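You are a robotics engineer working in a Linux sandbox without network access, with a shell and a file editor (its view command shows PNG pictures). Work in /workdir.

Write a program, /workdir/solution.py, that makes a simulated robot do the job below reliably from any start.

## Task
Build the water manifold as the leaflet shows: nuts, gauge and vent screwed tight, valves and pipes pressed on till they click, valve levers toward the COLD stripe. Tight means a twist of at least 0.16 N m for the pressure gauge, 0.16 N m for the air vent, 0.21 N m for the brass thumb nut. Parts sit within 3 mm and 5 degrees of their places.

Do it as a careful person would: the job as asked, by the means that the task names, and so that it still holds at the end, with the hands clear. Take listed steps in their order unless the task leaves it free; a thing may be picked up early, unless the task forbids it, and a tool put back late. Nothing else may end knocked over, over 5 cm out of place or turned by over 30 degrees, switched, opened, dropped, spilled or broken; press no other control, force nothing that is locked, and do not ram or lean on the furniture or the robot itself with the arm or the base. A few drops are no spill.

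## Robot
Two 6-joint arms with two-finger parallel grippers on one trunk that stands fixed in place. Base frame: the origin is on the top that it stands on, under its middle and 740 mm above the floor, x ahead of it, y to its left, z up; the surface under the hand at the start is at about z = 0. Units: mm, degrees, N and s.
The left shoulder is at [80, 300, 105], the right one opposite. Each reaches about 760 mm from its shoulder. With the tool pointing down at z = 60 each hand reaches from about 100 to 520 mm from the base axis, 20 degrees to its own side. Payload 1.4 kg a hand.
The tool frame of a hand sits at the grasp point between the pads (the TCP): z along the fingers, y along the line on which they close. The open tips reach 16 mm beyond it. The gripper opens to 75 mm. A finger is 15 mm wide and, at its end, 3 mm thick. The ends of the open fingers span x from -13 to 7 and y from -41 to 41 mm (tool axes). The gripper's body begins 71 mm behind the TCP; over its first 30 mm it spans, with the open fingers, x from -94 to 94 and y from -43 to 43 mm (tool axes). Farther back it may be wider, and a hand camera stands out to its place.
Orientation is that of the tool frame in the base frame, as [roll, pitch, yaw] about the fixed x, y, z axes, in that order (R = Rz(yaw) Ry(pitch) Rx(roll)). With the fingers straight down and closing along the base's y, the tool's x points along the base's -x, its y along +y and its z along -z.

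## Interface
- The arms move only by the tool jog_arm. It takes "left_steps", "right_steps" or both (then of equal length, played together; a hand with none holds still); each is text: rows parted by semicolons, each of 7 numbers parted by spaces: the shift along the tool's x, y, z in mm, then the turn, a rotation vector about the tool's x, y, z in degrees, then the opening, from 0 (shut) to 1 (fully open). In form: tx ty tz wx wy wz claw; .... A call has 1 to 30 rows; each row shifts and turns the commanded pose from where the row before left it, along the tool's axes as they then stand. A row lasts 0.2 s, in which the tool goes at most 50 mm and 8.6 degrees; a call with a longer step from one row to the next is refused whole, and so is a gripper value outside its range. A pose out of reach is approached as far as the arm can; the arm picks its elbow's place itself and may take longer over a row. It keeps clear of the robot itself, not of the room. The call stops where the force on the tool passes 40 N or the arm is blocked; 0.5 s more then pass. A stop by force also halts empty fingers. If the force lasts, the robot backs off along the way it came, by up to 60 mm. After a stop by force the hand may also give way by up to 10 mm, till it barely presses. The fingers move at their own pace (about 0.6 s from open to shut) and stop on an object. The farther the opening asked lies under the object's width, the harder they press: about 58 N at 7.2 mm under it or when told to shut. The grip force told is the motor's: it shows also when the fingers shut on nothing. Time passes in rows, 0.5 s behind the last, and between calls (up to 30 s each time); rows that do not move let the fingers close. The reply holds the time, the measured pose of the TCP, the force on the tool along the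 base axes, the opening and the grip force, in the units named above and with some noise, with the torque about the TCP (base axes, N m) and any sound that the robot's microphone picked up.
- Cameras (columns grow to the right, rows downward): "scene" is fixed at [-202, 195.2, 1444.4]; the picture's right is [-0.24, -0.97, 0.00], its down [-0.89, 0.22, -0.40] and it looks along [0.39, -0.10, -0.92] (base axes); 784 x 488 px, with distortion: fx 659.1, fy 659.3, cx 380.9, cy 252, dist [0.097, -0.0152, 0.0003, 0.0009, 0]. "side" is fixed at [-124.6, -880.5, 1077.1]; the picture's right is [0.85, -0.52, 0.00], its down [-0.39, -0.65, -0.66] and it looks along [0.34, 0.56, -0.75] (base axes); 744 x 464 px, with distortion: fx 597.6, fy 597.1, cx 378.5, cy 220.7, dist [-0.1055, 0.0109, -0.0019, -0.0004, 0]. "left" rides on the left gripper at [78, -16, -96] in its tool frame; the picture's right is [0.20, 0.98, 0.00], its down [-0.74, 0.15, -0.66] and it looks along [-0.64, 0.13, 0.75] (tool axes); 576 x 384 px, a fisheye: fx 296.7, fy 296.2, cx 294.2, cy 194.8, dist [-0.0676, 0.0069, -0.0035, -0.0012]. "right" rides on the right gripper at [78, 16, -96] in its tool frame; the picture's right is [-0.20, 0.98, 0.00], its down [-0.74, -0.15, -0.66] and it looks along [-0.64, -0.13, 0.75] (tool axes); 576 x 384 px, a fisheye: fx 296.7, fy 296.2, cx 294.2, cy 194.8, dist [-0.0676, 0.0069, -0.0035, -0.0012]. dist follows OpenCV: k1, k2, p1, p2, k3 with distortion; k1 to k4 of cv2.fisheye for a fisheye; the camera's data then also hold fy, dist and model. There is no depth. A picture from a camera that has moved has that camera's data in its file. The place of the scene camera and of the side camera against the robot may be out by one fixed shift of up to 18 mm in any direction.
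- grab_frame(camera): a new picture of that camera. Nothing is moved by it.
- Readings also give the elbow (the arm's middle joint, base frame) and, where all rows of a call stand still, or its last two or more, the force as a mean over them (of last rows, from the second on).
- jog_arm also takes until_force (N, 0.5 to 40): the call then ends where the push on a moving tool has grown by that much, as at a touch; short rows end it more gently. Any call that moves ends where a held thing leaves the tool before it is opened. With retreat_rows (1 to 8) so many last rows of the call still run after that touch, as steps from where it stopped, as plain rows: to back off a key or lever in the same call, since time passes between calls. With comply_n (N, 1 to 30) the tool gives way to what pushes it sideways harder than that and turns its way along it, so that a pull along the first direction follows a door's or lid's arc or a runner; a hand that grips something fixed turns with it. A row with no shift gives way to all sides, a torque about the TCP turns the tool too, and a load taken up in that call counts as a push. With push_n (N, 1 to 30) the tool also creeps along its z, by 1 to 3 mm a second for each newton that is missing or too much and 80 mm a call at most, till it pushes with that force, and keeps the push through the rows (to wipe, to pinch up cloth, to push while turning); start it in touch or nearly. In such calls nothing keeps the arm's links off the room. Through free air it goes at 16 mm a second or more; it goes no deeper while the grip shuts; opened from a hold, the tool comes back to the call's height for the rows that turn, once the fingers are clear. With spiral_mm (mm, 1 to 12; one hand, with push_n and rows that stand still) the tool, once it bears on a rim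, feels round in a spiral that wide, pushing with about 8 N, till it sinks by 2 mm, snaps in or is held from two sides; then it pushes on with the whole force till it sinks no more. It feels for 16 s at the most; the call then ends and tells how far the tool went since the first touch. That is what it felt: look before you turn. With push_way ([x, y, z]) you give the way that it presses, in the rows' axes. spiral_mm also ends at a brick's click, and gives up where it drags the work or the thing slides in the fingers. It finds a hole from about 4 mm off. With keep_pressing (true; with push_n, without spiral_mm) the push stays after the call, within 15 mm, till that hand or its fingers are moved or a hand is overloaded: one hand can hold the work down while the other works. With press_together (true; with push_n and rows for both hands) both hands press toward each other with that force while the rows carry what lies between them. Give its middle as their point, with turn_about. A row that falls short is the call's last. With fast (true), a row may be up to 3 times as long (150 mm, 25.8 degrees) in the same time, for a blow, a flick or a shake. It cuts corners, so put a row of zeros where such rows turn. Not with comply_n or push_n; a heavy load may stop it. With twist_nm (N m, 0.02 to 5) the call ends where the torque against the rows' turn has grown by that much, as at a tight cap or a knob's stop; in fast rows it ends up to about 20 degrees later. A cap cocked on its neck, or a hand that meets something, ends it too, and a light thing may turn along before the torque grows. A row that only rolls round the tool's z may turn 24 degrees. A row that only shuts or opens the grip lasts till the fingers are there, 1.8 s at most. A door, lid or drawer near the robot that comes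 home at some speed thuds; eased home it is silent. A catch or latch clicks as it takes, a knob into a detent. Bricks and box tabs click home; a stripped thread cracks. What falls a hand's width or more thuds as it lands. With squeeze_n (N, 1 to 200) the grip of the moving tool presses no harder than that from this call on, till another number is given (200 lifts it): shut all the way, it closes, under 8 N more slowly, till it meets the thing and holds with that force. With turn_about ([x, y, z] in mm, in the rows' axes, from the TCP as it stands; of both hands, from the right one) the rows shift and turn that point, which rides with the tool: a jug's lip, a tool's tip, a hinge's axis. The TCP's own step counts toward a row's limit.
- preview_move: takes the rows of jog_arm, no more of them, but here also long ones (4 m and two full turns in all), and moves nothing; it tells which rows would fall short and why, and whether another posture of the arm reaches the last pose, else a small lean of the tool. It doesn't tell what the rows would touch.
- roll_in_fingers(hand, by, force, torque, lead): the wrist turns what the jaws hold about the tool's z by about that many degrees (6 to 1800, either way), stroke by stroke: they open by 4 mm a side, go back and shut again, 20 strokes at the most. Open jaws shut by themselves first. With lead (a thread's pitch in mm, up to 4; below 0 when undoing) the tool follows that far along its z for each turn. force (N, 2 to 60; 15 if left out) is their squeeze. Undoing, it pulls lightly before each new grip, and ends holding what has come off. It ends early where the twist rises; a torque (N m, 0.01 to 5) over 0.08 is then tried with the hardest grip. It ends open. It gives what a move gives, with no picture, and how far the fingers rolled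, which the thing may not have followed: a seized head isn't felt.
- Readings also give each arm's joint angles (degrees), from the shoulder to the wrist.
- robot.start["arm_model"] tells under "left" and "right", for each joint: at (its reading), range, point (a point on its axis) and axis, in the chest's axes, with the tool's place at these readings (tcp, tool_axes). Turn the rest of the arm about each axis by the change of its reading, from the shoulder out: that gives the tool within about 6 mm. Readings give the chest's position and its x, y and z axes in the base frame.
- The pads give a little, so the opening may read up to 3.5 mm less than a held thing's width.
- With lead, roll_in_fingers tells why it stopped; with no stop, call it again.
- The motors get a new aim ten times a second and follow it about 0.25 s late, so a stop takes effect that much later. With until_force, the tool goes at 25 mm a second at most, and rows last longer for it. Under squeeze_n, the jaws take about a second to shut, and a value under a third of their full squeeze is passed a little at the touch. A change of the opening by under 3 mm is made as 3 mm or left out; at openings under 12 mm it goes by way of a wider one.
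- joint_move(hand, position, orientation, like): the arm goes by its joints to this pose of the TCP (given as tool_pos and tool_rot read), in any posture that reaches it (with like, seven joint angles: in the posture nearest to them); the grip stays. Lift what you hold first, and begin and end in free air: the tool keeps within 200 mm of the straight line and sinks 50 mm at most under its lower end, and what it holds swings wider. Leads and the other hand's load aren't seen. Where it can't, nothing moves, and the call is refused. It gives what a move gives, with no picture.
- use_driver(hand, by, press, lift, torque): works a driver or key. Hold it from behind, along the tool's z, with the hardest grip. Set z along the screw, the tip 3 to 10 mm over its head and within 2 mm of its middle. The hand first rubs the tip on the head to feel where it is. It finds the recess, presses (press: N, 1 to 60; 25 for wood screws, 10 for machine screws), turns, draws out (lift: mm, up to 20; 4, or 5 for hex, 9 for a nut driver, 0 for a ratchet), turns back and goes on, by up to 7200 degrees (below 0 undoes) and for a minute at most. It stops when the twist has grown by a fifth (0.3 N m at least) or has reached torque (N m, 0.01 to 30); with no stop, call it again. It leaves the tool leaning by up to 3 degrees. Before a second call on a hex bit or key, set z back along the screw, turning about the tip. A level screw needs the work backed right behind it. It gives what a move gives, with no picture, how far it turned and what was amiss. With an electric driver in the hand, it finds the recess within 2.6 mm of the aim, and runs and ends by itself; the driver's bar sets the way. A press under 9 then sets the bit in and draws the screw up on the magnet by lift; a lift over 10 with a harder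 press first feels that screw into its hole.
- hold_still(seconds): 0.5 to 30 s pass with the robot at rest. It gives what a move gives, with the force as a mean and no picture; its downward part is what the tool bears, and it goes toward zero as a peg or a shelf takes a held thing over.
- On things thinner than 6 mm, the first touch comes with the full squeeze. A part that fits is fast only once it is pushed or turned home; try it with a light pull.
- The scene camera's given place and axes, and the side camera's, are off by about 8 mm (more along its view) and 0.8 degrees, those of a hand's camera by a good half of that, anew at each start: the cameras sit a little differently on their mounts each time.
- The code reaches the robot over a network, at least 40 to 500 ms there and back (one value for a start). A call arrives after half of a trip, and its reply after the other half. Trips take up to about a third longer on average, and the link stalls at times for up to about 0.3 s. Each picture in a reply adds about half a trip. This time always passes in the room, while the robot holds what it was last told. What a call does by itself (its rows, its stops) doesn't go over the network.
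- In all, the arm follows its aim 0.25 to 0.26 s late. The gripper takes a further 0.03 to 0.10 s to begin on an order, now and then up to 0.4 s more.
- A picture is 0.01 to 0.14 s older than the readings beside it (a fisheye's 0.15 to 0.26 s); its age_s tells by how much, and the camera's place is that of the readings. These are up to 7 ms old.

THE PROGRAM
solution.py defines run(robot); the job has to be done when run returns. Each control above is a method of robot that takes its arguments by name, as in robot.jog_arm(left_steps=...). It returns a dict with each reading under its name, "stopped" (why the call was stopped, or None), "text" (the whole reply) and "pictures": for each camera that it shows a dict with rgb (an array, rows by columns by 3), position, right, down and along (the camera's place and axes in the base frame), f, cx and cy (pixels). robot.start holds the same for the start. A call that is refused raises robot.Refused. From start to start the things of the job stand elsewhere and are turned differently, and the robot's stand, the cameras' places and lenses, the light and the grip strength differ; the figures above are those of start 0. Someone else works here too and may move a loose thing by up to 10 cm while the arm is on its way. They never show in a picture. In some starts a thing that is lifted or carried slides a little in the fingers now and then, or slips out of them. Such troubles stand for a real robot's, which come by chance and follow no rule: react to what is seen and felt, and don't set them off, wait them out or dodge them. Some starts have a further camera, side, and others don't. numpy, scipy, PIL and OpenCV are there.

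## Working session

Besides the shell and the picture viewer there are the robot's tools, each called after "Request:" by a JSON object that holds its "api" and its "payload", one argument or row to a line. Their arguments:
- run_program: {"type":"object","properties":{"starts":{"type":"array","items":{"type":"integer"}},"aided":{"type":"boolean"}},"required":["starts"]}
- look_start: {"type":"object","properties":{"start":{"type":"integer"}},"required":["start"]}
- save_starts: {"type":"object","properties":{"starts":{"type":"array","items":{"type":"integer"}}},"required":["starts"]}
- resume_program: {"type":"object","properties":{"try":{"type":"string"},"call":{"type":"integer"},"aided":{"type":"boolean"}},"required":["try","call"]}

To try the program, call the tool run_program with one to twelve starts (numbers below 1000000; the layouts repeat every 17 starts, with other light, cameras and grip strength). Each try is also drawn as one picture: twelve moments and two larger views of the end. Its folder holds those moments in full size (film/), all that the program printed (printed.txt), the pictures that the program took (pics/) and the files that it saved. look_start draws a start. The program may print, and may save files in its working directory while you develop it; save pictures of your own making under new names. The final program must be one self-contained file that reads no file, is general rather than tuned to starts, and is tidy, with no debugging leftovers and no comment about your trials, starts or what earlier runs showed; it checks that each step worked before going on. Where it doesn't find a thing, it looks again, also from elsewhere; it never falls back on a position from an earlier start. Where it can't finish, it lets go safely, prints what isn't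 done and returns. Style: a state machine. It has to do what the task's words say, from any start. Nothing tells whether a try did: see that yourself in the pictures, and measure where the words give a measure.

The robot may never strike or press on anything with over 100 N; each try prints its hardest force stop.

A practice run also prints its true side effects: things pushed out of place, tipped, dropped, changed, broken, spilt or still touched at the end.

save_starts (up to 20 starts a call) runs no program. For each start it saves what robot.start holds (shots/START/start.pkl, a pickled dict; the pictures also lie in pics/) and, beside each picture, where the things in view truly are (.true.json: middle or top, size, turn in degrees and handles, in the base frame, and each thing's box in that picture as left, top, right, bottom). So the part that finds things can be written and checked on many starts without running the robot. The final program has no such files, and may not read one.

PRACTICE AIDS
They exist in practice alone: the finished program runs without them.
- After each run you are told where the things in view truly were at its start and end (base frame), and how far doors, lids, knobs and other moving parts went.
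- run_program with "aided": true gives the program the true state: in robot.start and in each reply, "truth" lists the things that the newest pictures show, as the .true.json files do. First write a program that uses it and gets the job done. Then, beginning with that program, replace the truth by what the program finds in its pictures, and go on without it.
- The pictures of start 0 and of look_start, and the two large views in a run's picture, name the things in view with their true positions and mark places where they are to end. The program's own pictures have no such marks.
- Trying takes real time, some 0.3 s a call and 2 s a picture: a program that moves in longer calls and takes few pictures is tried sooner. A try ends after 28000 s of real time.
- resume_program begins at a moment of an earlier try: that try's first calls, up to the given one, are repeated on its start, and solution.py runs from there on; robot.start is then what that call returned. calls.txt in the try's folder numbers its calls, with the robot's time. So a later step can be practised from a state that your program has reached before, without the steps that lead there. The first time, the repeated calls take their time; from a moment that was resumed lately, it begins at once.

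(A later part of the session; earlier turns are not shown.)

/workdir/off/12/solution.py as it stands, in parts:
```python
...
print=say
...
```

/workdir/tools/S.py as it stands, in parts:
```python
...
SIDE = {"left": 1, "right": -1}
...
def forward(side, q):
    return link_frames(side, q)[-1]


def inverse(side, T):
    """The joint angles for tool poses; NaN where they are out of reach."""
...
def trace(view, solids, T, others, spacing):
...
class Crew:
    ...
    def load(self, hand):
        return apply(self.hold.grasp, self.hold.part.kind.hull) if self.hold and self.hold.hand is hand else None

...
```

```bash
cd /workdir; cat src/05_terrain.py; cat exp/lab.py
```

```text
# ------------------------------------------------------------------- obstacles and free paths

CELL = 2.5
CORNER = np.array([-250.0, -1100.0])
MAP_SHAPE = (440, 840)
TALL = 2000.0
TIGHT, NEAR, WIDE, ROOMY = range(4)
MARGINS = (2.5, 7.5, 15.0, 45.0)
HEADROOM = (1.5, 1.5, 10.0, 35.0)
PARKED = np.array([0.0, -35.0, 95.0, -15.0, 90.0, 0.0])
BODY_POINTS = np.vstack([
    grid((-96, -74), (-42, -21, 0, 21, 42), (-51,)), grid((-50, -27, -4), (-42, -21, 0, 21, 42), (-62,)),
    grid((-96, -4), (-42, 0, 42), (-80, -102)), ring(32, -125, 8, (-44, 0)), ring(32, -160, 8, (-44, 0)),
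    grid((15, 35, 55), (-12, 12), (-94,)), grid((72, 94), (-30, -10, 10, 30), (-91, -122))])
BODY_BERTHS, FINGER_BERTH = np.interp(BODY_POINTS[:, 0], (-70, -4, 15), (72, 65, 48)), 44.0


def cells(xy):
    """Row and column of places in the maps."""
    index = ((xy - CORNER) / CELL + 0.5).astype(np.int32)
    return (np.clip(index[..., 0], 0, MAP_SHAPE[0] - 1), np.clip(index[..., 1], 0, MAP_SHAPE[1] - 1))


def map_places():
    return np.moveaxis(np.indices(MAP_SHAPE), 0, -1) * CELL + CORNER


def grown(heights, by):
    square, cross = np.ones((3, 3), np.uint8), cv2.getStructuringElement(cv2.MORPH_CROSS, (3, 3))
    for k in range(round(by / CELL)):
        heights = cv2.dilate(heights, square if k % 2 else cross)
    return heights


def height_map(bodies):
    pieces = [apply(T, piece) for solids, T in bodies for solid in solids for piece in solid.pieces]
    heights = np.zeros(MAP_SHAPE, np.float32)
    for P in sorted(pieces, key=lambda P: P[:, 2].max()):
        corners = ((P[:, 1::-1] - CORNER[::-1]) / CELL).round().astype(np.int32)
        cv2.fillConvexPoly(heights, cv2.convexHull(corners), max(float(P[:, 2].max()), 0.0))
    return heights


@functools.cache
def finger_points(opening):
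    """Points all over both fingers, close enough together that no part fits between them."""
    points = []
    for s in (-1, 1):
        corners = finger_corners(opening, s)
        for a, b, count in zip(corners, corners[1:], (1, 2, 1, 2, 2)):
            for section in np.linspace(a, b, count, endpoint=False):
                front, edge, back, _ = section
                steps = int(norm(edge - back) / 13) + 2
                points += [front, *np.linspace(edge, back, steps)]
        points += list(np.linspace(*corners[-1, 1:3], 5))
    return np.array(points)


class Terrain:
    """How high everything stands that one arm has to keep clear of.

    Long ways are to stay above the floor, for what has not been seen or has been moved since.
    """

    def __init__(self, heights, arm, floor):
        self.arm, self.maps = arm, []
        heights = heights.copy()
        self.add_column(heights, shoulder(-arm.side), 65)
        self.add_column(heights, MAST, 58)
        self.links = grown(heights, MARGINS[ROOMY])
        self.add_column(heights, shoulder(arm.side), 55, 110.0)
        for before, now in itertools.pairwise((0,) + MARGINS[:ROOMY]):
            heights = grown(heights, now - before)
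            self.maps.append(heights)
        self.maps[WIDE:] = np.maximum(heights, floor), np.maximum(self.links, floor)

    @staticmethod
    def add_column(heights, place, radius, top=TALL):
        row, column = cells(np.asarray(place, float)[:2])
        cv2.circle(heights, (int(column), int(row)), round(radius / CELL), top, -1)

    def clear(self, points, level):
        floor = self.maps[level][cells(points[..., :2])] + HEADROOM[level]
        return (points[..., 2] >= floor).all(-1)

    def admits(self, q, opening, level, load=None):
        """Which of many postures leave room for the arm, its fingers and the points it carries."""
        ok = self.arm.room(q) > 1.0
        frames = self.arm.frames(q[ok])
        elbow, wrist, roll, tool = frames[2], frames[3], frames[5], frames[6] @ self.arm.tip
        links = np.concatenate([apply(elbow, [(0, 0, 0), (-60, 0, 80), (-60, 0, 160)]),
                                apply(wrist, [(0, 0, 0)]), apply(roll, [(0, 0, 0)])], -2)
        free = self.clear(links, ROOMY) & self.clear(apply(tool, BODY_POINTS), max(level, NEAR))
        points = finger_points(opening) if load is None else np.vstack([finger_points(opening), load])
        free[free] = self.clear(apply(tool[free], points), level)
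        folded = free & (norm(tool[:, :3, 3] - shoulder(self.arm.side)) < 420)
        near = apply(inv(frames[1][folded]) @ tool[folded], np.vstack([BODY_POINTS, points]))
        near[..., 2] -= near[..., 2].clip(0, UPPER_ARM)
        berths = np.r_[BODY_BERTHS, np.full(len(points), FINGER_BERTH)] + self.arm.wariness
        free[folded] = (norm(near) > berths).all(-1)
        ok[ok] = free
        return ok


def raised(q, by, drawn_in=0.0):
    """The posture with the shoulder leaned back, which lifts the hand."""
    lifted = q + np.array([0, -by - drawn_in, drawn_in, 0, 0, 0])
    return np.clip(lifted, LIMITS[:, 0] + 3, LIMITS[:, 1] - 3) if by or drawn_in else q


JOINT_SWEEP = np.array([8.0, 8.0, 7.0, 4.5, 3.5, 3.0])


def travel_cost(a, b):
    return norm((a - b) * JOINT_SWEEP)


def close_set(waypoints):
    return np.vstack([np.linspace(a, b, int(travel_cost(a, b) / 6) + 3)
                      for a, b in itertools.pairwise(waypoints)])


def ways_up(arm, q):
    """Postures above a given one: straight up where the arm can, else leaning out or drawn back."""
    side, tool = arm.side, forward(arm.side, q)
    across = np.cross(UP, unit((tool[:3, 3] - shoulder(side)) * [1, 1, 0]))
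    found = [q]
    for height in (25, 50, 85, 130, 190):
        options = inverse(side, np.array([shift(z=height) @ turned_about(tool[:3, 3], -lean * across) @ tool
                                          for lean in (0, 5, 10, 18, 30)]))
        found += list(options[arm.room(options) > 2][:1])
    return found + [raised(q, *lift) for lift in ((8, 0), (18, 0), (32, 0), (48, 0), (12, 20), (25, 35))]


def find_path(terrain, start, goal, opening, load=None, may_escape=True):
    """Joint waypoints from start to goal, or None. Margins narrow only close to both ends."""
    for zones in (((70, 1e9, WIDE), (35, 70, NEAR), (12, 35, TIGHT)),
                  ((170, 1e9, WIDE), (80, 170, NEAR), (25, 80, TIGHT))):
        path = search_path(terrain, start, goal, opening, load, zones)
        if path is not None:
            return path
    above = ways_up(terrain.arm, start)[2]
    if may_escape and not terrain.admits(start[None], opening, WIDE, load)[0]:
        path = find_path(terrain, above, goal, opening, load, False)
    return path and [start, *path]


def search_path(terrain, start, goal, opening, load, zones):
    known = {}

    def free(a, b):
        key = (a.tobytes(), b.tobytes())
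        if key not in known:
            q = np.linspace(a, b, int(travel_cost(a, b) / 12) + 2)
            away = np.minimum(travel_cost(q, start), travel_cost(q, goal))
            known[key] = all(terrain.admits(q[(away > low) & (away <= high)], opening, level, load).all()
                             for low, high, level in zones)
        return known[key]

    def cost(path):
        return sum(travel_cost(a, b) for a, b in itertools.pairwise(path))

    exits = [q for q in ways_up(terrain.arm, start) if free(start, q)]
    entries = [q for q in ways_up(terrain.arm, goal) if free(q, goal)]
    for path in sorted(([start, a, b, goal] for a in exits for b in entries), key=cost):
        if free(path[1], path[2]):
            return path
    chance = np.random.default_rng(len(known))
    stops = np.clip(raised((start + goal) / 2, 25) + chance.normal(0, 1, (400, 6)) * [30, 25, 30, 30, 30, 60],
                    LIMITS[:, 0] + 3, LIMITS[:, 1] - 3)
    stops = stops[terrain.admits(stops, opening, WIDE, load)]
    for stop in sorted(stops, key=lambda q: cost([start, q, goal]))[:60]:
        before = next((a for a in exits if free(a, stop)), None)
        after = None if before is None else next((b for b in entries if free(stop, b)), None)
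        if after is not None:
            return [start, before, stop, after, goal]
    return None


import pickle, os, re, traceback, resource
np.set_printoptions(precision=1,suppress=True,linewidth=200)
NOW=[0.0]; TRUTH=[None]; PICS=[0]; JOB=[None]
def say(*a):
    with open('say.txt','a') as f: f.write(f'[{NOW[0]:.0f}] '+' '.join(map(str,a))+'\n')
def put(name,e):
    with open(name+'.pkl','ab') as f: pickle.dump(e,f)
def remark(r): return [l for l in (r.get('text') or '').split('\n') if l and not l.startswith(('left_','right_','chest','time_s')) and 'joints allow' not in l]
def startno():
    m=re.search(r'start(\d+)',os.getcwd()); return int(m.group(1)) if m else int(os.environ.get('START',0))
def after(cls,name):
    def deco(f):
        old=getattr(cls,name)
        def new(s,*a,**k):
            r=old(s,*a,**k); f(s,r,*a,**k); return r
        setattr(cls,name,new)
    return deco
def r1(x): return np.round(np.asarray(x,float),1).tolist()
def caller():
    return [f.name for f in traceback.extract_stack()[:-2] if f.name not in ('new','run','<module>','play','steer','wrapped','logged')][-5:]
@after(Hand,'note')
def _(s,_r,reply):
    NOW[0]=reply['time_s']; rm=remark(reply)
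    put('trace',dict(hand=s.name,aim=s.aim,q=s.q,tool=s.tool,opening=s.opening,r={k[len(s.name)+1:]:v for k,v in reply.items() if k.startswith(s.name)},t=NOW[0],text=rm,stopped=reply['stopped'],by=caller()))
    if reply['stopped'] or any('heard' in l for l in rm): say('   !',caller()[-3:],' | '.join(rm)[:160])
LAST=[None]
def flush():
    if LAST[0] is not None: put('log',LAST[0]); LAST[0]=None
def picture(s):
    if not s.rested: s.play([s.aim])
    g=s.robot.grab_frame(camera=s.name); p=g['pictures'][s.name]; TRUTH[0]=g.get('truth') or TRUTH[0]; flush(); PICS[0]+=1; B=JOB[0].bench; h=JOB[0].crew.hold
    LAST[0]=dict(n=PICS[0],tag=' '.join(caller()[-3:]),hand=s.name,pic=p,q=s.q,slack=s.slack,width=s.width,truth=TRUTH[0],tool=s.tool,mount=s.mount,tone=s.tone,t=NOW[0],bodies=[],
        chart=np.array([B.chart.seen,B.chart.wood,B.chart.ridges,B.chart.stood_on],np.float16),errors=JOB[0].calibration and JOB[0].calibration.state,plate=B.plate,rack=B.rack,loose=[(x.kind.name,x.pose,x.quality,x.hole) for x in B.loose],steps=[(x.placed,x.fast,x.turned) for x in B.steps],hold=h and (h.part.kind.name,h.grasp,h.score),step=JOB[0].step and B.steps.index(JOB[0].step))
    return p
Hand.picture=picture
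KINDS=[PLATE,CLAMP,NUT,GAUGE,VENT,*BARS.values(),*VALVES.values(),*PIPES.values()]
_fit=fit; FITS=[]
def fit(view,solids,T,*a,**k):
    f=_fit(view,solids,T,*a,**k); name=next((k.name for k in KINDS if k.solids is solids),'assembly'); FITS.append((name,round(f.score,2),f.count)); del FITS[:-4]
    if LAST[0] and view.rgb is LAST[0]['pic']['rgb']: LAST[0]['bodies'].append((name,f.pose,f.score,f.count))
    return f
def logged(name):
    old=getattr(Job,name)
    def wrapped(s):
        c=time.process_time(); JOB[0]=s
        if name not in ('choose','search'): say(name.upper(),(f'{s.bench.steps.index(s.step)}:{s.step.kind.name}' if s.step else ''),(r1(s.part.centre),round(float(s.part.quality),2)) if s.part and name in ('pick','inspect') else '')
        try: return old(s)
        except Exception as e:
            say('  ##',type(e).__name__,e,'' if isinstance(e,Setback) else traceback.format_exc()); raise
        finally:
            if time.process_time()-c>8 and not os.environ.get('START'): say('   cpu',round(time.process_time()-c))
    setattr(Job,name,wrapped)
for _s in State:
    if _s is not State.END: logged(_s.name.lower())
@after(Calibration,'update')
def _(s,r,hand,q,slack,view,found):
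    if not r or found.score<.75: say('   calib',hand.name,r,round(found.score,2))
@after(Job,'chart_anew')
def _(s,r): say('   plate',r1(s.calibration.state[24:]),'errors',r1(s.calibration.state[:24])); stock(s.bench)
def stock(B): say('   stock',', '.join(f'{p.kind.name} {p.centre.round().astype(int).tolist()} {p.quality:.2f}' for p in B.loose if not p.hole),'| rack',B.rack is not None)
@after(Job,'search')
def _(s,r):
    say('SEARCH',s.crew.busy.name,'lacking',[k.name for k in KINDS[1:] if s.bench.lacking(k,SURE)>0],'->',r.name)
    if r is not State.CHOOSE or not any(s.bench.lacking(k,SURE)>0 for k in KINDS[1:]): stock(s.bench)
@after(Route,'pick')
def _(s,r,busy):
    if r: t=s.part.askew(r[1])@r[2]@s.kind.grips[r[3]]; say('   route',r[0].name,'grip',r[3],'skew'*int(r[1].any()) and r1(r[1]),'tilt',round(tilt_of(t)),'finish',round(min(s.finish[r[0]][r[3]],999)),'onward',round(min(s.onward[r[0]][r[3]],999)))
@after(Route,'put')
def _(s,r,*a,**k):
    if r[0] is not None: say('   stop at',r1(r[0][0][:3,3]))
_feel=Crew.feel
def feel(s,view):
    g=s.hold.grasp; _feel(s,view); m=s.hold.part.kind.middle; say(f'   #{PICS[0]} feel {s.hold.score:.2f}',r1(apply(s.hold.grasp,m)-apply(g,m)),r1(untwist(s.hold.grasp@inv(g))[3:]))
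Crew.feel=feel
@after(Crew,'take')
def _(s,r,hand,part,*a): say(f'   #{PICS[0]} took q{part.quality:.2f}',r1(part.centre),'width',hand.width,'F',r1(hand.reading('wrist_force')))
@after(Fitter,'sight_seat')
def _(s,r,view,step): say(f'   #{PICS[0]} seat',FITS[-2 if step.carrier else -1:],r1(untwist(inv(s.bench.plate@step.seat)@r)))
@after(Fitter,'see_placed')
def _(s,r,step):
    say(f'   placed? fit {r[0].fit.score:.2f} n{r[0].fit.count} share {r[0].share:.2f} vis {r[0].visible:.2f}',r1(r[1]),'turned',round(step.turned),'fast',step.fast)
    if TRUTH[0]:
        P=[t for t in TRUTH[0] if 'backplate' in t['name']]; ts=[t for t in TRUTH[0] if step.kind.name.split()[-1] in t['name']]
        if P and ts:
            c=apply(s.bench.plate@step.seat,step.kind.middle); t=min(ts,key=lambda t:norm(c-t['centre'])); T=shift(*P[0]['centre'][:2])@turn('z',P[0]['yaw'])
            say('   truth',t['name'],r1(apply(inv(T),t['centre'])),round(wrap(t['yaw']-P[0]['yaw'])),t['tilt'],t['foot_top_z'],'plate',P[0]['centre'][:2],P[0]['yaw'])
@after(Groping,'missed')
def _(s,r,offset):
    c=JOB[0].crew; say('   peck',r1(FOOT[0]),'tilt',round(tilt_of(c.hold.hand.tool)),'F',r1(c.hold.hand.reading('wrist_force')))
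FOOT=[None]
@after(Fitter,'foot')
def _(s,r,seat): FOOT[0]=r
@after(Fitter,'lay')
def _(s,r,step,seat): say('   laid',r,r1(FOOT[0]))
@after(Hand,'exert')
def _(s,r,forces,point,**k): say('   exert',round(-forces[-1][2]),'tool',r1(s.tool[:3,3]),'F',r1(s.reading('wrist_force')))
@after(Fitter,'press')
def _(s,r,step,seat): say('   pressed',step.fast,r1(s.foot(seat)))
@after(Fitter,'thumb')
def _(s,r,step): say('   thumbed',step.fast)
@after(Fitter,'screw_on')
def _(s,r,step,seat): say('   screwed on',s.hold.span,r1(s.foot(seat)))
@after(Fitter,'best_strokes')
def _(s,r,step): say('   strokes',r[0].name,'tilt',round(tilt_of(r[1])),'span',r[3])
@after(Hand,'sweep')
def _(s,r,tools,push=0,**k):
    if push: say('   stroke lag',round(wrap(heading(s.tool[:3,1])-heading(tools[-1][:3,1])),1),'off',r1((s.tool-tools[-1])[:3,3]),'w',s.width,'turned',round(JOB[0].step.turned),'M',s.reading('moment')[2],k,(r or '')[:60])
@after(Hand,'anchor')
def _(s,r): say('   anchor',s.adrift)
@after(Job,'finish')
def _(s,r): flush(); say('END cpu',round(time.process_time()),'MB',resource.getrusage(0).ru_maxrss//1024,'pics',PICS[0])
```

```bash
cd /workdir; cat tools/t40.py; cat tools/lg.py | head -60; ls runs | tail -30; cat tools/brief.sh; cat tools/ed.py
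```

```text
from lg import *
n,t0,t1=sys.argv[1],float(sys.argv[2]),float(sys.argv[3])
n=int(n) if n.isdigit() else n
np.set_printoptions(precision=1,suppress=True,linewidth=200)
for e in each(n,'trace'):
    if t0<=e['t']<=t1:
        side=SIDE[e['hand']]; qa=inverse(side,e['aim'])
        print(round(e['t'],1),e['hand'][0],e['by'][-2:],'q',e['q'],'aim-q',qa-e['q'],'tool',e['tool'][:3,3],'w',e['r']['grip_width'],'F',e['r']['wrist_force'],e['text'][:2] if e['text'] else '')
from tr import *
import os
KINDS={k.name:k for k in [PLATE,CLAMP,NUT,GAUGE,VENT,*BARS.values(),*VALVES.values(),*PIPES.values()]}
def folder(n): return f'/workdir/off/{n}' if isinstance(n,int) else glob.glob(f'/workdir/runs/{n}')[0]
def each(n,f='log'):
    with open(folder(n)+f'/{f}.pkl','rb') as fh:
        while True:
            try: yield pickle.load(fh)
            except EOFError: return
def entry(n,k): return next(e for e in each(n) if e['n']==k)
def at(n,t): return [e for e in each(n) if e['t']<=t+.5][-1]
class Rb: pass
def crew_of(e,layout=0,walls=None):
    r=Rb(); r.start=start(layout%17); C=Fitter(r); B=C.bench; B.plate,B.rack=e['plate'],e['rack']; C.floor=48.
    B.loose=[Part(KINDS[k],T,q,h) for k,T,q,h in e['loose']]
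    for s,x in zip(B.steps,e['steps']): s.placed,s.fast,s.turned=x
    if e.get('chart') is not None: B.chart.seen,B.chart.wood,B.chart.ridges,B.chart.stood_on=[np.asarray(x,float) for x in e['chart'][:3]]+[e['chart'][3]>0]
    for h in C.hands:
        h.q=PARKED
        if e.get('errors') is not None: h.arm=Arm(h.side,e['errors'][12*(h.side<0):][:12])
        if h.name==e['hand']: h.q,h.slack,h.mount,h.tone,C.busy=e['q'],e['slack'],e['mount'],e['tone'],h; h.reply=dict(h.reply); h.reply[h.name+'_grip_width']=e['width']
    return C
def shown(e,s=1.5,crop=None,extra=(),only=None):
    v=vw(e); C=crew_of(e); last={}
    for name,T,sc,cnt in e['bodies']:
        if sc>.3 and (only is None or name in only): last[name,tuple((T[:2,3]/25).round())]=(KINDS[name].solids if name in KINDS else C.bench.assembly(),T)
    return over(v,list(last.values())+list(extra),s,crop)
def topmap(C,marks=()):
    H=C.bench.heights(); im=cv2.applyColorMap(np.clip(H*2.5,0,255).astype(np.uint8),cv2.COLORMAP_TURBO)[...,::-1].copy(); im[H<1]=np.where(np.kron(C.bench.chart.bare(),np.ones((4,4)))[H<1,None],200,120)
    for p in [shoulder(1),shoulder(-1),*marks]: r,c=cells(np.asarray(p)[:2]); cv2.circle(im,(int(c),int(r)),4,(255,0,255),2)
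    return im[::-1,::-1]
012_start1
012_start13
012_start5
013_start51
013_start52
013_start53
013_start54
013_start56
013_start58
013_start59
013_start60
013_start61
013_start64
013_start65
013_start66
014_start56
014_start58
014_start66
015_start69
015_start70
015_start71
015_start72
015_start73
015_start74
015_start75
015_start76
015_start78
015_start80
015_start82
015_start84
#!/bin/bash
# brief.sh RUN_start : condensed log
grep -v -E "feel |seat \[|Setback in state|^\[[0-9]+\] RECOVER|Not done|SEARCH|CARRY|CHECK|CALIBRATE|RISE|CHART|cpu [0-9]+$|! \['screw_down|ENTER|FASTEN|  stock|stroke lag [0-2]\.[0-9] off \[-?[0-2]\.[0-9], -?[0-2]\.[0-9]" runs/$1/say.txt | sed -E 's/; the commanded pose is now the measured one//; s/stopped in row ([0-9]+) \((left|right) hand\): the torque grew.*/TW\1/; s/plate \[[^]]*\] -?[0-9.]+$//; s/ +/ /g; s/([0-9])\.[0-9]([],])/\1\2/g; s/, /,/g; s/.twist_nm.: //; s/9999+8//' | cut -c1-${2:-130}
def sub(p,a,b,n=1):
    import glob
    p=glob.glob('/workdir/src/'+p+'*')[0] if not p.startswith('/') else p; s=open(p).read(); assert a in s,(p,a); open(p,'w').write(s.replace(a,b) if n==0 else s.replace(a,b,n))
def cut(p,a,b,new):
    import glob
    p=glob.glob('/workdir/src/'+p+'*')[0] if not p.startswith('/') else p; s=open(p).read(); i=s.index(a); j=s.index(b,i) if b else len(s); open(p,'w').write(s[:i]+new+s[j:])
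```

```bash
cd /workdir; cat > tools/t60.py <<'EOF'
import sys,glob,pickle,numpy as np
sys.path.insert(0,'/workdir/tools')
import S
from S import *
def each(f):
    with open(f,'rb') as h:
        while True:
            try: yield pickle.load(h)
            except EOFError: return
rows=[]
for d in sorted(glob.glob('/workdir/runs/01[45]_start*')):
    try: tr=list(each(d+'/trace.pkl'))
    except Exception as e: continue
    for e in tr:
        if e['stopped']: continue
        if e['by'][-1] not in('settle','follow'): continue
        side=SIDE[e['hand']]
        a=inverse(side,e['aim']); q=e['q']
        rows.append((d[-11:],e['t'],e['by'][-1],q,a-q,e['text'],e['r']['wrist_force']))
np.set_printoptions(precision=1,suppress=True,linewidth=200)
print(len(rows))
for r in rows:
    if np.abs(r[4][:3]).max()>2.6 or np.abs(r[4]).max()>4: print(r[0],round(r[1]),r[2],r[3],r[4],r[6],r[5])
EOF
python tools/t60.py | cut -c1-230 | head -90
```

```text
1640
015_start69 799 settle [ 85.2 -12.7 144.1  -0.5 133.2  35.7] [ 1.8  3.8  4.8 -6.8  3.   0.8] [1.0, -1.7, 0.3] ["right hand out of reach, approached as far as the arm can: row 1 (row 1: the arm would meet the robot's body; short by
015_start71 282 follow [-44.2  67.1  21.4  37.7  86.9 -24.2] [-0.3  3.5 -7.4  3.7 -0.1  0.1] [-4.2, 5.1, -1.1] []
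015_start71 294 follow [-46.7  63.8  27.8  34.7  76.  -33.3] [-0.1  1.4 -2.7  0.6 -0.3  0.5] [-4.1, 4.1, -1.0] []
015_start71 314 settle [-55.4  51.1  50.5  30.1  92.   -2.2] [ 0.7  3.   0.8 -0.1  1.2  0.1] [1.4, -5.9, 11.8] []
015_start71 316 settle [-55.4  51.2  50.4  30.1  92.4  -2.2] [0.7 4.3 1.2 0.1 1.2 0. ] [-1.8, -0.3, 13.5] []
015_start71 444 follow [-43.   67.6  21.   36.3 100.6   3.3] [ 0.1  1.4 -3.1  0.3  0.  -0.6] [-7.1, 6.3, -1.7] []
015_start71 553 follow [-41.   68.9  18.3  37.2 113.3  26.4] [ 0.2  2.5 -4.2  2.6  0.  -0.5] [-4.2, 3.6, -0.5] []
015_start71 570 follow [-39.9  67.2  22.1  33.7 117.3  26.8] [ 0.2  2.1 -3.4  2.5  0.4  0.5] [-2.4, 0.8, -0.1] []
015_start71 573 settle [-38.4  72.4  21.9  33.1 119.2  29.3] [ 0.2  2.4 -4.3  2.4  0.3  0.6] [3.3, -3.7, 1.2] []
015_start73 374 follow [37.3 38.  51.4 73.8 95.7 65. ] [ 0.6  1.5 -2.9  1.1  0.5  0.6] [-3.1, 2.9, -1.6] []
015_start73 726 follow [  3.   44.2  51.9  76.1  85.8 -34.6] [-0.1  2.5 -5.3  2.4  0.2 -1. ] [-5.9, -1.2, -2.3] []
015_start73 728 settle [  3.8  43.1  62.6  68.3  85.9 -32.9] [-0.1  2.  -4.1  1.4  1.2  0. ] [-5.3, -0.9, -0.9] []
015_start73 731 settle [  3.8  43.9  60.4  69.4  86.4 -32.9] [-0.2  2.1 -3.7  1.3  1.2 -0.2] [1.3, 0.0, 0.3] []
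015_start73 748 follow [  4.6  41.2  56.8  75.6 104.9  55.6] [-0.6  2.8 -5.3  2.1  1.3  0.3] [-2.0, 0.5, 0.0] []
015_start73 750 settle [  6.3  45.3  58.7  75.  107.3  58.1] [-0.1  2.2 -3.9  1.2  1.3 -0.2] [-5.3, -1.8, -0.2] []
015_start73 753 settle [  6.3  46.3  57.3  75.9 107.6  57.9] [-0.2  2.2 -4.2  1.3  1.4 -0.2] [-2.8, -1.3, -0.5] []
015_start73 770 follow [-3.7 43.  54.6 76.7 86.9 39.3] [-0.   1.8 -4.4  1.7  1.  -0.6] [-6.3, -0.2, -1.7] []
015_start73 773 settle [-2.5 44.6 60.1 72.5 88.2 41.2] [-0.1  2.1 -3.6  1.2  1.1  0.3] [0.8, -0.1, 1.0] []
015_start73 775 settle [-2.8 45.3 58.6 73.2 88.5 40.9] [ 0.2  2.3 -4.   1.5  1.1  0.5] [-0.2, -0.5, 1.4] []
015_start74 910 follow [  6.3  45.2  50.8  83.2  87.8 106.3] [-0.1  1.4 -3.9  2.  -0.4  0.4] [-5.1, -0.6, -1.0] []
015_start74 926 follow [  21.6   39.3   62.8   76.4  101.  -113.3] [-0.4  1.3 -2.7  1.4 -0.3 -0.1] [0.3, 0.0, 1.8] []
015_start74 934 follow [10.2 40.9 54.4 78.8 91.7 40.6] [-0.7  0.8 -2.7  1.  -0.6  0.5] [-0.2, 0.2, -0.1] []
015_start74 938 follow [ 5.9 44.7 51.9 79.1 87.9 90.1] [-0.8  0.9 -3.   1.5 -0.9  0.6] [-5.4, 0.1, -1.6] []
015_start75 193 follow [62.2 44.7 46.3 77.  97.4 62.8] [ 0.4  1.7 -2.7  1.5  0.3  0.5] [-2.3, -6.1, -2.5] []
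015_start76 608 follow [  -3.2   45.9   50.5   81.6   88.7 -110.6] [-0.8  2.7 -7.3  3.8  0.3 -0.6] [-3.7, 1.2, -0.9] ['stops so far: 1']
015_start76 713 follow [48.4 29.8 74.5 59.7 36.3 58.4] [ 0.5  2.  -3.3  1.4 -0.8 -0.5] [-2.8, 3.9, -1.3] ['stops so far: 1']
015_start76 721 follow [-15.5  39.5  60.2  11.7 123.4 -98. ] [ 0.6  2.  -3.6  1.   0.4 -0.3] [-4.6, -1.2, -1.9] ['stops so far: 1']
015_start76 767 follow [ 44.9  36.4  48.5  73.8  56.  109.7] [ 0.6  2.3 -4.2  2.4  0.4  0.2] [-5.6, 3.7, -2.1] ['stops so far: 1']
015_start76 808 follow [17.  47.  42.2 81.6 46.3 86.9] [ 0.9  3.1 -4.9  2.5  0.4 -0.7] [1.1, 0.5, 1.2] ['stops so far: 1']
015_start76 916 follow [-37.   33.2  48.8  63.   38.3  70.4] [ 1.4  2.8 -3.3  1.2  0.4  0.3] [-0.2, 0.1, 1.4] ['stops so far: 1']
015_start80 867 follow [ 15.8  34.   68.8  69.3  77.7 110.2] [-0.2  1.5 -2.9  1.5 -0.5  0.8] [-4.3, -0.6, -0.9] []
015_start80 874 follow [ 25.1  36.3  63.9  71.9  83.4 -31.5] [ 0.1  1.6 -3.   1.4  0.2  0.1] [-4.4, -3.4, -1.6] []
015_start80 879 follow [  30.3   38.5   59.3   74.3   86.5 -106.2] [ 0.1  1.8 -3.2  1.5  0.4  0.4] [-2.3, -1.5, 0.0] []
015_start80 881 settle [  31.7   41.3   63.    71.1   88.6 -103.6] [ 0.2  2.  -2.7  1.6  0.5  0.9] [3.4, 1.4, 1.7] []
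015_start80 883 settle [  31.7   42.    61.4   72.3   88.8 -103.3] [ 0.1  2.2 -2.9  1.6  0.4  0.8] [1.9, 0.4, 1.2] []
015_start82 319 settle [-25.8  66.8  26.3  58.9  55.4 -48.2] [ 0.3  1.6 -3.1  1.3  0.3  0.3] [-7.6, 3.3, -0.6] []
015_start82 321 settle [-25.7  68.3  25.2  59.6  55.5 -48.1] [ 0.2  0.7 -3.8  1.7  0.2  0.3] [4.5, -3.1, 0.1] []
015_start84 790 follow [16.8 34.9 69.2 59.7 98.  37.5] [ 0.6  1.  -3.4  1.7  0.5  0.5] [-4.6, -2.4, -2.2] []
015_start84 910 follow [43.  12.8 85.5 79.  87.3 42.8] [-1.1  0.2 -2.8  0.6  0.1 -1. ] [-0.5, -0.4, -2.3] []
```

```bash
cd /workdir; cat > tools/t61.py <<'EOF'
from lg import *
n,t0,t1=sys.argv[1],float(sys.argv[2]),float(sys.argv[3])
np.set_printoptions(precision=1,suppress=True,linewidth=200)
for e in each(n,'trace'):
    if t0<=e['t']<=t1:
        side=SIDE[e['hand']]; qa=inverse(side,e['aim']); T=forward(side,e['q'])
        d=e['aim'][:3,3]-T[:3,3]; rv=Rotation.from_matrix(e['aim'][:3,:3]@T[:3,:3].T).as_rotvec(degrees=True)
        ja=np.array(e['r']['joint angles'])
        print(round(e['t'],1),e['hand'][0],e['by'][-1],'q',e['q'],'dq',qa-e['q'],'d',d,'rot',rv,'ja-q',ja[[0,1,3,4,5,6]]-e['q'],e['stopped'] or '')
EOF
cd tools; python t61.py 015_start73 640 860 | cut -c1-220
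```

```text
641.1 l sweep q [ 48.1  33.1  70.5  72.3  89.3 -80.2] dq [-0.1 -0.8  0.4 -0.1 -0.7 -2.7] d [-0.1 -1.4  3.7] rot [-0.8 -0.  -2.7] ja-q [-0.  0. -0. -0.  0. -0.] 
645.5 l sweep q [ 36.6  27.9  78.8  69.5  88.5 110.9] dq [-0.3 -0.6  0.1 -0.1  0.1 -0.5] d [1.6 1.9 3.9] rot [-0.3 -0.6 -0.2] ja-q [ 0.1 -0.   0.  -0.  -0.   0. ] 
657.1 l sweep q [ 47.9  33.1  71.2  71.7  89.1 -80.8] dq [ 0.1 -1.   0.2  0.2 -0.5 -2.3] d [-1.  -1.6  6. ] rot [-0.7 -0.2 -2.4] ja-q [ 0.  -0.  -0.1  0.1 -0.  -0. ] stopped in row 29 (left hand): the torque grew by the 
661.5 l sweep q [ 36.4  28.3  78.4  69.7  88.3 109.7] dq [-0.1 -0.9  0.6 -0.5  0.4  0.6] d [1.3 1.3 3.7] rot [-0.2 -0.9  0.7] ja-q [-0.   0.  -0.   0.1 -0.   0.1] 
665.1 l sweep q [36.2 30.7 74.8 70.6 88.6 94.5] dq [  0.8   6.8 -11.7   4.4   0.1 -39.4] d [0.1 2.2 1.6] rot [  1.5  -2.9 -40.2] ja-q [-0. -0. -0.  0. -0. -0.] stopped in row 9 (left hand): the torque grew by the amount 
667.1 l sweep q [ 36.2  28.   78.9  69.4  88.5 110.7] dq [ 0.1 -0.7  0.2 -0.2  0.1 -0.3] d [-0.4 -0.2  3.9] rot [-0.3 -0.6 -0.4] ja-q [ 0.1 -0.   0.1 -0.1  0.1  0. ] 
675.1 l sweep q [37.  37.3 64.5 74.  88.4 57.9] dq [ 0.1  0.3 -1.5  0.9  0.2 -2.8] d [0.6 0.9 4. ] rot [ 0.2 -0.5 -2.9] ja-q [ 0.   0.  -0.   0.   0.1  0. ] stopped in row 29 (left hand): the torque grew by the amount as
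677.5 l sweep q [ 36.5  28.2  78.6  69.7  88.6 110.5] dq [-0.1 -0.9  0.5 -0.6  0.1 -0.1] d [1.2 0.6 4.4] rot [-0.5 -0.9  0. ] ja-q [ 0. -0. -0. -0.  0.  0.] 
685.3 l sweep q [37.  37.4 64.4 74.2 88.5 56.4] dq [ 0.   0.1 -1.2  0.7  0.2 -1.3] d [1.4 0.1 4.2] rot [-0.  -0.5 -1.3] ja-q [ 0.1 -0.  -0.1  0.  -0.  -0.1] 
687.9 l sweep q [ 36.4  27.8  79.4  69.3  88.8 110.8] dq [-0.1 -0.6 -0.1 -0.3 -0.1 -0.5] d [ 1.5 -0.7  4.7] rot [-0.6 -0.8 -0.4] ja-q [-0.   0.  -0.   0.1 -0.1 -0. ] 
697.5 l sweep q [ 48.1  32.9  71.7  71.   88.5 -80. ] dq [-0.1 -0.9  0.   0.7  0.  -3. ] d [0.8 1.2 6.2] rot [-0.  -0.4 -2.9] ja-q [-0.1 -0.1  0.1 -0.1 -0.  -0. ] stopped in row 29 (left hand): the torque grew by the amo
701.9 l sweep q [ 36.4  28.1  78.8  69.3  88.4 109.4] dq [-0.  -0.9  0.6 -0.4  0.2  1. ] d [0.7 0.9 3.5] rot [-0.3 -0.6  1. ] ja-q [ 0.  -0.   0.1  0.  -0.  -0. ] 
708.5 l sweep q [36.8 35.6 67.3 72.8 88.6 66.7] dq [  0.3   1.8  -3.8   1.7   0.  -11.6] d [0.9 2.  3. ] rot [  0.4  -1.  -11.9] ja-q [-0.1 -0.  -0.   0.1 -0.   0. ] stopped in row 24 (left hand): the torque grew by the 
710.7 l sweep q [ 36.5  27.8  79.5  69.2  88.6 110.7] dq [-0.1 -0.6  0.  -0.3  0.1 -0.3] d [1.8 0.3 4.2] rot [-0.4 -0.8 -0.2] ja-q [ 0.   0.1 -0.1  0.  -0.1 -0. ] 
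713.4 l sweep q [36.3 30.2 76.  69.6 88.8 96.2] dq [  0.8   7.2 -12.4   4.9  -0.2 -41.1] d [-0.7  2.   2.2] rot [  1.6  -2.7 -41.8] ja-q [ 0.  -0.  -0.1  0.1 -0.   0. ] stopped in row 10 (left hand): the torque grew by t
714.4 l relax q [36.2 30.2 76.  69.7 88.8 96.1] dq [ 0.  -0.  -0.1 -0.   0.   0. ] d [ 0.2 -0.4  0.3] rot [-0.1 -0.1  0. ] ja-q [-0. -0. -0.  0. -0. -0.] 
715.4 l set_opening q [36.2 30.3 75.9 69.9 88.8 96.1] dq [ 0.1 -0.1  0.1 -0.2  0.   0.1] d [ 0.3 -0.6  0.1] rot [-0.1 -0.2  0. ] ja-q [-0.   0.   0.1 -0.1 -0.  -0. ] 
717.0 l glide q [36.2 30.1 69.6 76.4 88.8 96.1] dq [ 0.1  0.1 -0.7  0.1  0.   0.1] d [ 1.6 -1.6  2.8] rot [-0.3 -0.4  0. ] ja-q [-0.  -0.   0.1  0.   0.   0. ] 
722.7 l follow q [  0.2 -34.9  94.1 -13.3  90.7  -0.7] dq [-0.5 -0.5  1.4 -2.  -0.4  0.3] d [-2.1  0.7 -0.2] rot [ 0.  -1.1 -0. ] ja-q [-0.  -0.1  0.1 -0.1 -0.   0. ] 
726.3 r follow q [  3.   44.2  51.9  76.1  85.8 -34.6] dq [-0.1  2.5 -5.3  2.4  0.2 -1. ] d [ 8.3 -2.   4.2] rot [-0.3 -0.5  0.8] ja-q [ 0.   0.  -0.   0.   0.  -0.1] 
728.5 r settle q [  3.8  43.1  62.6  68.3  85.9 -32.9] dq [-0.1  2.  -4.1  1.4  1.2  0. ] d [10.  -3.7  3.1] rot [-1.2 -0.8 -0.3] ja-q [0.  0.  0.  0.  0.1 0. ] 
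730.9 r settle q [  3.8  43.9  60.4  69.4  86.4 -32.9] dq [-0.2  2.1 -3.7  1.3  1.2 -0.2] d [ 8.2 -4.9  0.7] rot [-1.2 -0.4 -0.2] ja-q [ 0.1  0.  -0.2  0.1  0.   0.1] 
732.3 r glide q [  3.4  43.8  63.6  65.6  87.4 -33.3] dq [-0.5  2.8 -0.9 -0.8  0.2 -0.7] d [  4.1  -4.8 -17.4] rot [-0.4  1.1  0.2] ja-q [ 0.1 -0.  -0.  -0.   0.1 -0. ] 
733.2 r relax q [  3.7  42.4  65.8  64.1  87.5 -33.2] dq [-0.3  1.5 -2.2  1.5 -0.1 -0.1] d [ 2.  -1.9 -1.4] rot [ 0.   0.8 -0.1] ja-q [-0.   0.  -0.   0.  -0.   0.1] 
734.0 r set_opening q [  3.7  42.4  65.9  64.1  87.5 -33.2] dq [-0.3  1.5 -2.2  1.5 -0.1 -0.1] d [ 2.  -1.9 -1.3] rot [ 0.   0.8 -0.1] ja-q [-0.   0.  -0.1  0.  -0.   0.1] 
735.4 r glide q [  3.6  42.9  62.2  68.3  86.4 -33.1] dq [-0.5  2.1 -4.8  2.1  0.  -0.2] d [ 9.6 -3.1  4.8] rot [ 0.  -0.6 -0.3] ja-q [-0.  -0.   0.1 -0.  -0.   0. ] 
739.5 r follow q [  6.2  36.2  64.8  77.7  88.8 -98.6] dq [-0.2 -0.1 -2.3  1.1  1.2 -1. ] d [ 5.4 -4.4 12. ] rot [-1.1 -1.4  0.7] ja-q [-0.   0.  -0.1  0.1 -0.1 -0.1] 
748.2 r follow q [  4.6  41.2  56.8  75.6 104.9  55.6] dq [-0.6  2.8 -5.3  2.1  1.3  0.3] d [10.5 -7.3  2.7] rot [-1.2 -0.6 -1. ] ja-q [-0.   0.1 -0.2  0.1  0.   0. ] 
750.4 r settle q [  6.3  45.3  58.7  75.  107.3  58.1] dq [-0.1  2.2 -3.9  1.2  1.3 -0.2] d [ 9.1 -4.   0.4] rot [-1.2 -0.5 -0. ] ja-q [-0.   0.1 -0.2  0.1 -0.  -0.1] 
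752.8 r settle q [  6.3  46.3  57.3  75.9 107.6  57.9] dq [-0.2  2.2 -4.2  1.3  1.4 -0.2] d [10.2 -4.8  1.6] rot [-1.3 -0.8 -0.1] ja-q [ 0.   0.  -0.1 -0.  -0.1  0. ] 
753.9 r glide q [  5.9  45.6  63.5  71.6 107.5  57. ] dq [-0.8  1.  -2.1 -1.2  1.7 -0.6] d [ 13.9 -10.4   1.1] rot [-1.5 -2.3 -0.3] ja-q [ 0.  -0.   0.1 -0.1 -0.  -0.1] 
755.1 r set_opening q [  5.8  44.9  64.6  70.4 107.7  56.6] dq [-0.8  1.8 -3.2 -0.   1.5 -0.2] d [13.  -9.2  0.3] rot [-1.3 -1.5 -0.6] ja-q [-0.  -0.1 -0.   0.1 -0.   0. ] 
756.2 r relax q [  6.2  43.3  67.   68.6 107.6  56.7] dq [-0.4  1.5 -2.4  1.8  0.2 -0.2] d [ 1.8 -3.3 -0.6] rot [-0.3  0.9 -0.2] ja-q [ 0.   0.1 -0.1  0.1  0.  -0. ] 
757.6 r set_opening q [  6.1  43.3  66.9  68.5 107.7  56.6] dq [-0.3  1.5 -2.3  1.9  0.1 -0.1] d [ 0.8 -2.6 -1. ] rot [-0.2  1.1 -0.3] ja-q [-0.  -0.   0.1 -0.   0.   0.1] 
759.4 r glide q [  6.1  45.4  58.6  75.  107.6  57.8] dq [-0.5  2.1 -4.8  2.   1.   0.1] d [ 9.8 -5.4  5.1] rot [-0.9 -0.8 -0.6] ja-q [ 0.   0.  -0.1  0.  -0.   0. ] 
763.8 r follow q [ -9.3  29.5  78.4  67.1  78.3 110.8] dq [-0.6 -0.4 -1.8 -0.1 -0.2  0.2] d [ 7.9 -5.8 12.3] rot [-0.1 -2.2 -0.8] ja-q [-0.1 -0.1  0.  -0.  -0.  -0. ] 
770.5 r follow q [-3.7 43.  54.6 76.7 86.9 39.3] dq [-0.   1.8 -4.4  1.7  1.  -0.6] d [ 8.  -3.7  4.8] rot [-1.1 -0.9  0.5] ja-q [-0.  -0.1  0.1 -0.1 -0.  -0. ] 
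772.6 r settle q [-2.5 44.6 60.1 72.5 88.2 41.2] dq [-0.1  2.1 -3.6  1.2  1.1  0.3] d [ 8.4 -3.9 -0.8] rot [-1.1 -0.3 -0.4] ja-q [ 0.   0.1 -0.1  0.1  0.   0. ] 
775.0 r settle q [-2.8 45.3 58.6 73.2 88.5 40.9] dq [ 0.2  2.3 -4.   1.5  1.1  0.5] d [ 8.2 -2.1 -1. ] rot [-1.1 -0.2 -0.4] ja-q [ 0.  -0.   0.1 -0.1 -0.  -0.1] 
776.4 r glide q [-2.6 45.9 63.4 69.1 88.9 41.2] dq [-0.   2.4 -2.9  0.   0.9  0.1] d [ 9.7 -3.4 -6.8] rot [-0.9 -0.4 -0.2] ja-q [-0.1 -0.   0.   0.   0.  -0.1] 
777.9 r set_opening q [-2.7 45.7 63.8 69.  88.8 41.1] dq [ 0.   2.7 -3.3  0.1  1.   0.2] d [10.9 -3.  -6.8] rot [-1.  -0.5 -0.2] ja-q [ 0.   0.1 -0.1  0.  -0.  -0. ] 
779.5 r glide q [-2.9 45.4 60.4 71.9 88.8 41.2] dq [-0.3  1.  -5.1  2.6  0.3  0.1] d [ 9.7 -3.8 14.2] rot [-0.4 -1.5 -0.4] ja-q [ 0.  0. -0. -0.  0.  0.] 
786.4 r follow q [ 65.9  -5.  113.9  63.7  87.3 -49.6] dq [-1.1 -0.2  0.6 -1.   1.5 -2.3] d [10.4 -2.3 -0.6] rot [-0.  -1.9  0.9] ja-q [-0.  -0.   0.1 -0.   0.  -0. ] 
788.8 r follow q [ 78.5 -11.1 128.6  54.9  87.6 -65.4] dq [-1.8  0.4  0.8 -0.7  1.4 -2.7] d [11.5 -4.  -4.2] rot [-0.9 -1.5  0.6] ja-q [-0.   0.1 -0.1  0.1 -0.   0. ] 
791.0 r settle q [ 78.8  -7.6 132.   51.7  88.5 -64. ] dq [-1.3  0.4  1.2 -0.8  1.9 -1. ] d [ 9.6 -6.4 -4.9] rot [-1.2 -1.8 -0.4] ja-q [ 0.1 -0.  -0.  -0.   0.1  0. ] 
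792.3 r glide q [ 78.9  -6.9 133.7  49.6  88.9 -64.1] dq [-2.3  0.7  1.3 -1.2  2.1 -2.2] d [14.1 -7.1 -6. ] rot [-1.2 -2.  -0.2] ja-q [ 0.1  0.  -0.   0.1  0.1  0.1] 
793.4 r relax q [ 80.8  -6.8 133.5  49.6  88.6 -62.3] dq [-1.9 -0.1  0.2  0.   0.3 -1.8] d [ 8.2 -2.6 -0.3] rot [-0.2 -0.4 -0.1] ja-q [ 0.1 -0.1 -0.   0.1  0.1  0.1] 
794.4 r set_opening q [ 80.8  -6.9 133.6  49.6  88.3 -62.3] dq [-1.9 -0.   0.2  0.   0.6 -1.8] d [ 9.2 -2.7 -0.1] rot [-0.3 -0.7 -0.1] ja-q [ 0.1 -0.  -0.1  0.1  0.1  0.1] 
796.2 r glide q [ 80.   -9.3 127.7  57.6  88.1 -63. ] dq [-1.5 -0.6  0.2  0.2  1.2 -1.6] d [ 9.3 -3.1  1.8] rot [-0.  -1.3  0. ] ja-q [ 0.1  0.  -0.   0.1 -0.   0. ] 
804.9 r follow q [ 42.8  -8.9 123.1  70.1  61.1  52. ] dq [-1.5  1.1 -1.1  0.3  1.  -0.5] d [ 9.6 -1.2 -0.8] rot [-0.7 -0.6 -1. ] ja-q [ 0.1 -0.1  0.  -0.1 -0.   0.1] 
806.7 r follow q [ 38.3  -4.7 131.5  58.6  58.3  64.4] dq [-1.3  1.  -0.2 -0.   1.  -0.5] d [ 6.3 -3.5 -4.3] rot [-1.  -0.2 -0.7] ja-q [-0.  -0.1  0.   0.   0.   0. ] 
810.8 r follow q [ 36.1  -2.  133.2  61.2  52.4  58.2] dq [-1.7  1.4 -0.5  0.7  1.  -1.5] d [ 6.  -4.9 -3.7] rot [-1.   0.2 -0.3] ja-q [ 0.  -0.  -0.1  0.1  0.1 -0. ] 
813.2 r settle q [ 39.4   1.1 135.   59.8  56.   62.8] dq [-1.3  1.4 -0.7  0.3  2.4 -1. ] d [ 7.7 -5.4 -6.3] rot [-1.8 -1.   0.1] ja-q [ 0.   0.1 -0.   0.  -0.  -0. ] 
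815.5 r settle q [ 38.9   1.7 134.5  60.2  57.   62.5] dq [-1.3  1.3 -0.9  0.2  2.2 -1.2] d [ 8.6 -4.6 -5.5] rot [-1.4 -1.2  0.2] ja-q [-0.   0.  -0.1  0.1 -0.  -0.2] 
817.1 r glide q [ 38.3   6.4 137.8  52.3  57.5  61.5] dq [-1.8  1.3 -0.8  0.   2.1 -1.4] d [ 9.7 -5.7 -5.9] rot [-1.2 -1.2 -0. ] ja-q [-0.1  0.   0.  -0.1 -0.1  0. ] 
818.6 r set_opening q [ 38.3   6.4 137.9  52.2  57.5  61.6] dq [-1.9  1.3 -0.9  0.1  2.1 -1.5] d [10.1 -5.5 -5.5] rot [-1.1 -1.3  0. ] ja-q [-0.  0. -0.  0. -0.  0.] 
820.3 r glide q [ 39.1   1.  135.2  59.6  57.   62.4] dq [-1.8  0.4 -2.1  1.6  0.8 -1.2] d [11.  -0.6  4.5] rot [ 0.  -0.8 -0.6] ja-q [-0.  -0.   0.1 -0.  -0.  -0. ] 
827.2 r follow q [ 77.7   9.5 122.7 -18.7  90.    2.9] dq [-1.3  0.8  1.4 -3.1 -0.6 -2.3] d [10.8 -1.5 -5.8] rot [ 0.5 -2.   0.2] ja-q [ 0.  -0.1  0.1 -0.1  0.   0. ] 
829.3 r settle q [ 79.1  13.1 127.  -23.2  92.    5.1] dq [-1.   0.9  0.8 -2.2 -0.1 -1.4] d [ 8.9 -1.  -4.9] rot [ 0.2 -1.3 -0.2] ja-q [-0.   0.   0.  -0.1 -0.   0. ] 
831.0 r glide q [ 79.   14.7 127.9 -25.7  91.8   4.5] dq [-1.7  0.9  1.  -2.2 -0.8 -2.4] d [13.1 -3.3 -6.2] rot [-0.1 -1.8  0.1] ja-q [ 0.   0.1 -0.1 -0.1  0.  -0. ] 
832.0 r relax q [ 79.9  14.8 127.6 -25.5  92.5   5.6] dq [-0.9 -0.   0.3 -0.2 -0.7 -1.1] d [ 6.4 -2.  -0.7] rot [-0.1 -0.6  0.2] ja-q [-0.   0.  -0.  -0.   0.1  0. ] 
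833.0 r set_opening q [ 80.   14.8 127.5 -25.4  92.3   5.8] dq [-1.  -0.1  0.4 -0.4 -0.5 -1.3] d [ 7.6 -2.5 -0.8] rot [-0.2 -0.9  0. ] ja-q [ 0.  -0.   0.1 -0.1  0.  -0. ] 
834.8 r glide q [ 79.9   9.8 123.5 -16.9  91.8   5.8] dq [-1.2 -0.5 -0.1  0.4 -0.5 -1.7] d [ 9.9 -2.4  3.3] rot [-0.1 -1.3 -0. ] ja-q [ 0.1 -0.1  0.1 -0.1  0.  -0.1] 
839.5 r follow q [ -0.3 -35.4  94.9 -13.3  90.    0.7] dq [ 0.  -0.1 -0.5 -1.4 -0.3 -1.1] d [-6.9  0.4  8.3] rot [-1.  -1.9 -0.5] ja-q [-0.  -0.  -0.   0.1  0.   0. ] 
843.2 l follow q [ 56.6 -27.5 129.3  61.6  80.9 -33.3] dq [-0.2  0.5  0.6 -0.1 -0.4 -1.6] d [-0.4  1.6 -4.3] rot [ 0.7  0.4 -1.5] ja-q [-0.   0.  -0.1  0.  -0.   0. ] 
845.4 l settle q [ 59.3 -26.  133.3  60.2  82.9 -32.9] dq [-0.1  0.4  0.5 -0.8  0.1 -0.8] d [ 1.9 -0.6 -3. ] rot [ 0.1 -0.3 -0.6] ja-q [-0. -0.  0.  0. -0. -0.] 
847.6 l settle q [ 59.4 -25.7 133.   59.6  82.8 -33.2] dq [-0.3  0.1  0.7 -0.5  0.2 -1. ] d [ 1.5  1.9 -3.3] rot [ 0.4 -0.3 -0.5] ja-q [-0.   0.  -0.1  0.  -0.1 -0. ] 
849.2 l glide q [ 59.7 -24.6 140.5  51.1  82.9 -33.3] dq [-1.   0.2  0.7 -0.7  0.1 -1.8] d [ 4.   2.4 -3.5] rot [ 0.2 -0.5 -0.7] ja-q [ 0.  0. -0. -0.  0. -0.] 
850.2 l set_opening q [ 59.9 -24.6 140.6  51.   83.2 -33.1] dq [-1.2  0.1  0.6 -0.6 -0.2 -2. ] d [ 3.8  2.2 -3. ] rot [ 0.  -0.3 -0.7] ja-q [-0.1 -0.  -0.  -0.  -0.1 -0. ] 
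851.8 l glide q [ 59.8 -25.8 132.4  60.8  83.  -32.9] dq [-1.1 -0.8  0.2 -0.6 -0.6 -1.5] d [ 3.6 -1.1  1.6] rot [-1.4 -0.5 -0.5] ja-q [-0.   0.  -0.1  0.  -0.  -0.1] 
856.7 l follow q [29.6 37.4 48.7 83.1 95.8 83.5] dq [-0.   0.6 -0.8  0.7  0.2  0.3] d [ 0.5  0.6 -0.7] rot [0.3 0.3 0.4] ja-q [-0.  -0.   0.2 -0.1 -0.   0. ] 
859.0 l settle q [30.6 42.  49.8 82.7 97.1 85.2] dq [ 0.4  0.8 -1.   0.4  0.4  0.1] d [ 0.  -2.9 -2.2] rot [ 0.4  0.  -0.3] ja-q [-0.  -0.   0.1  0.1 -0.   0. ] 
```

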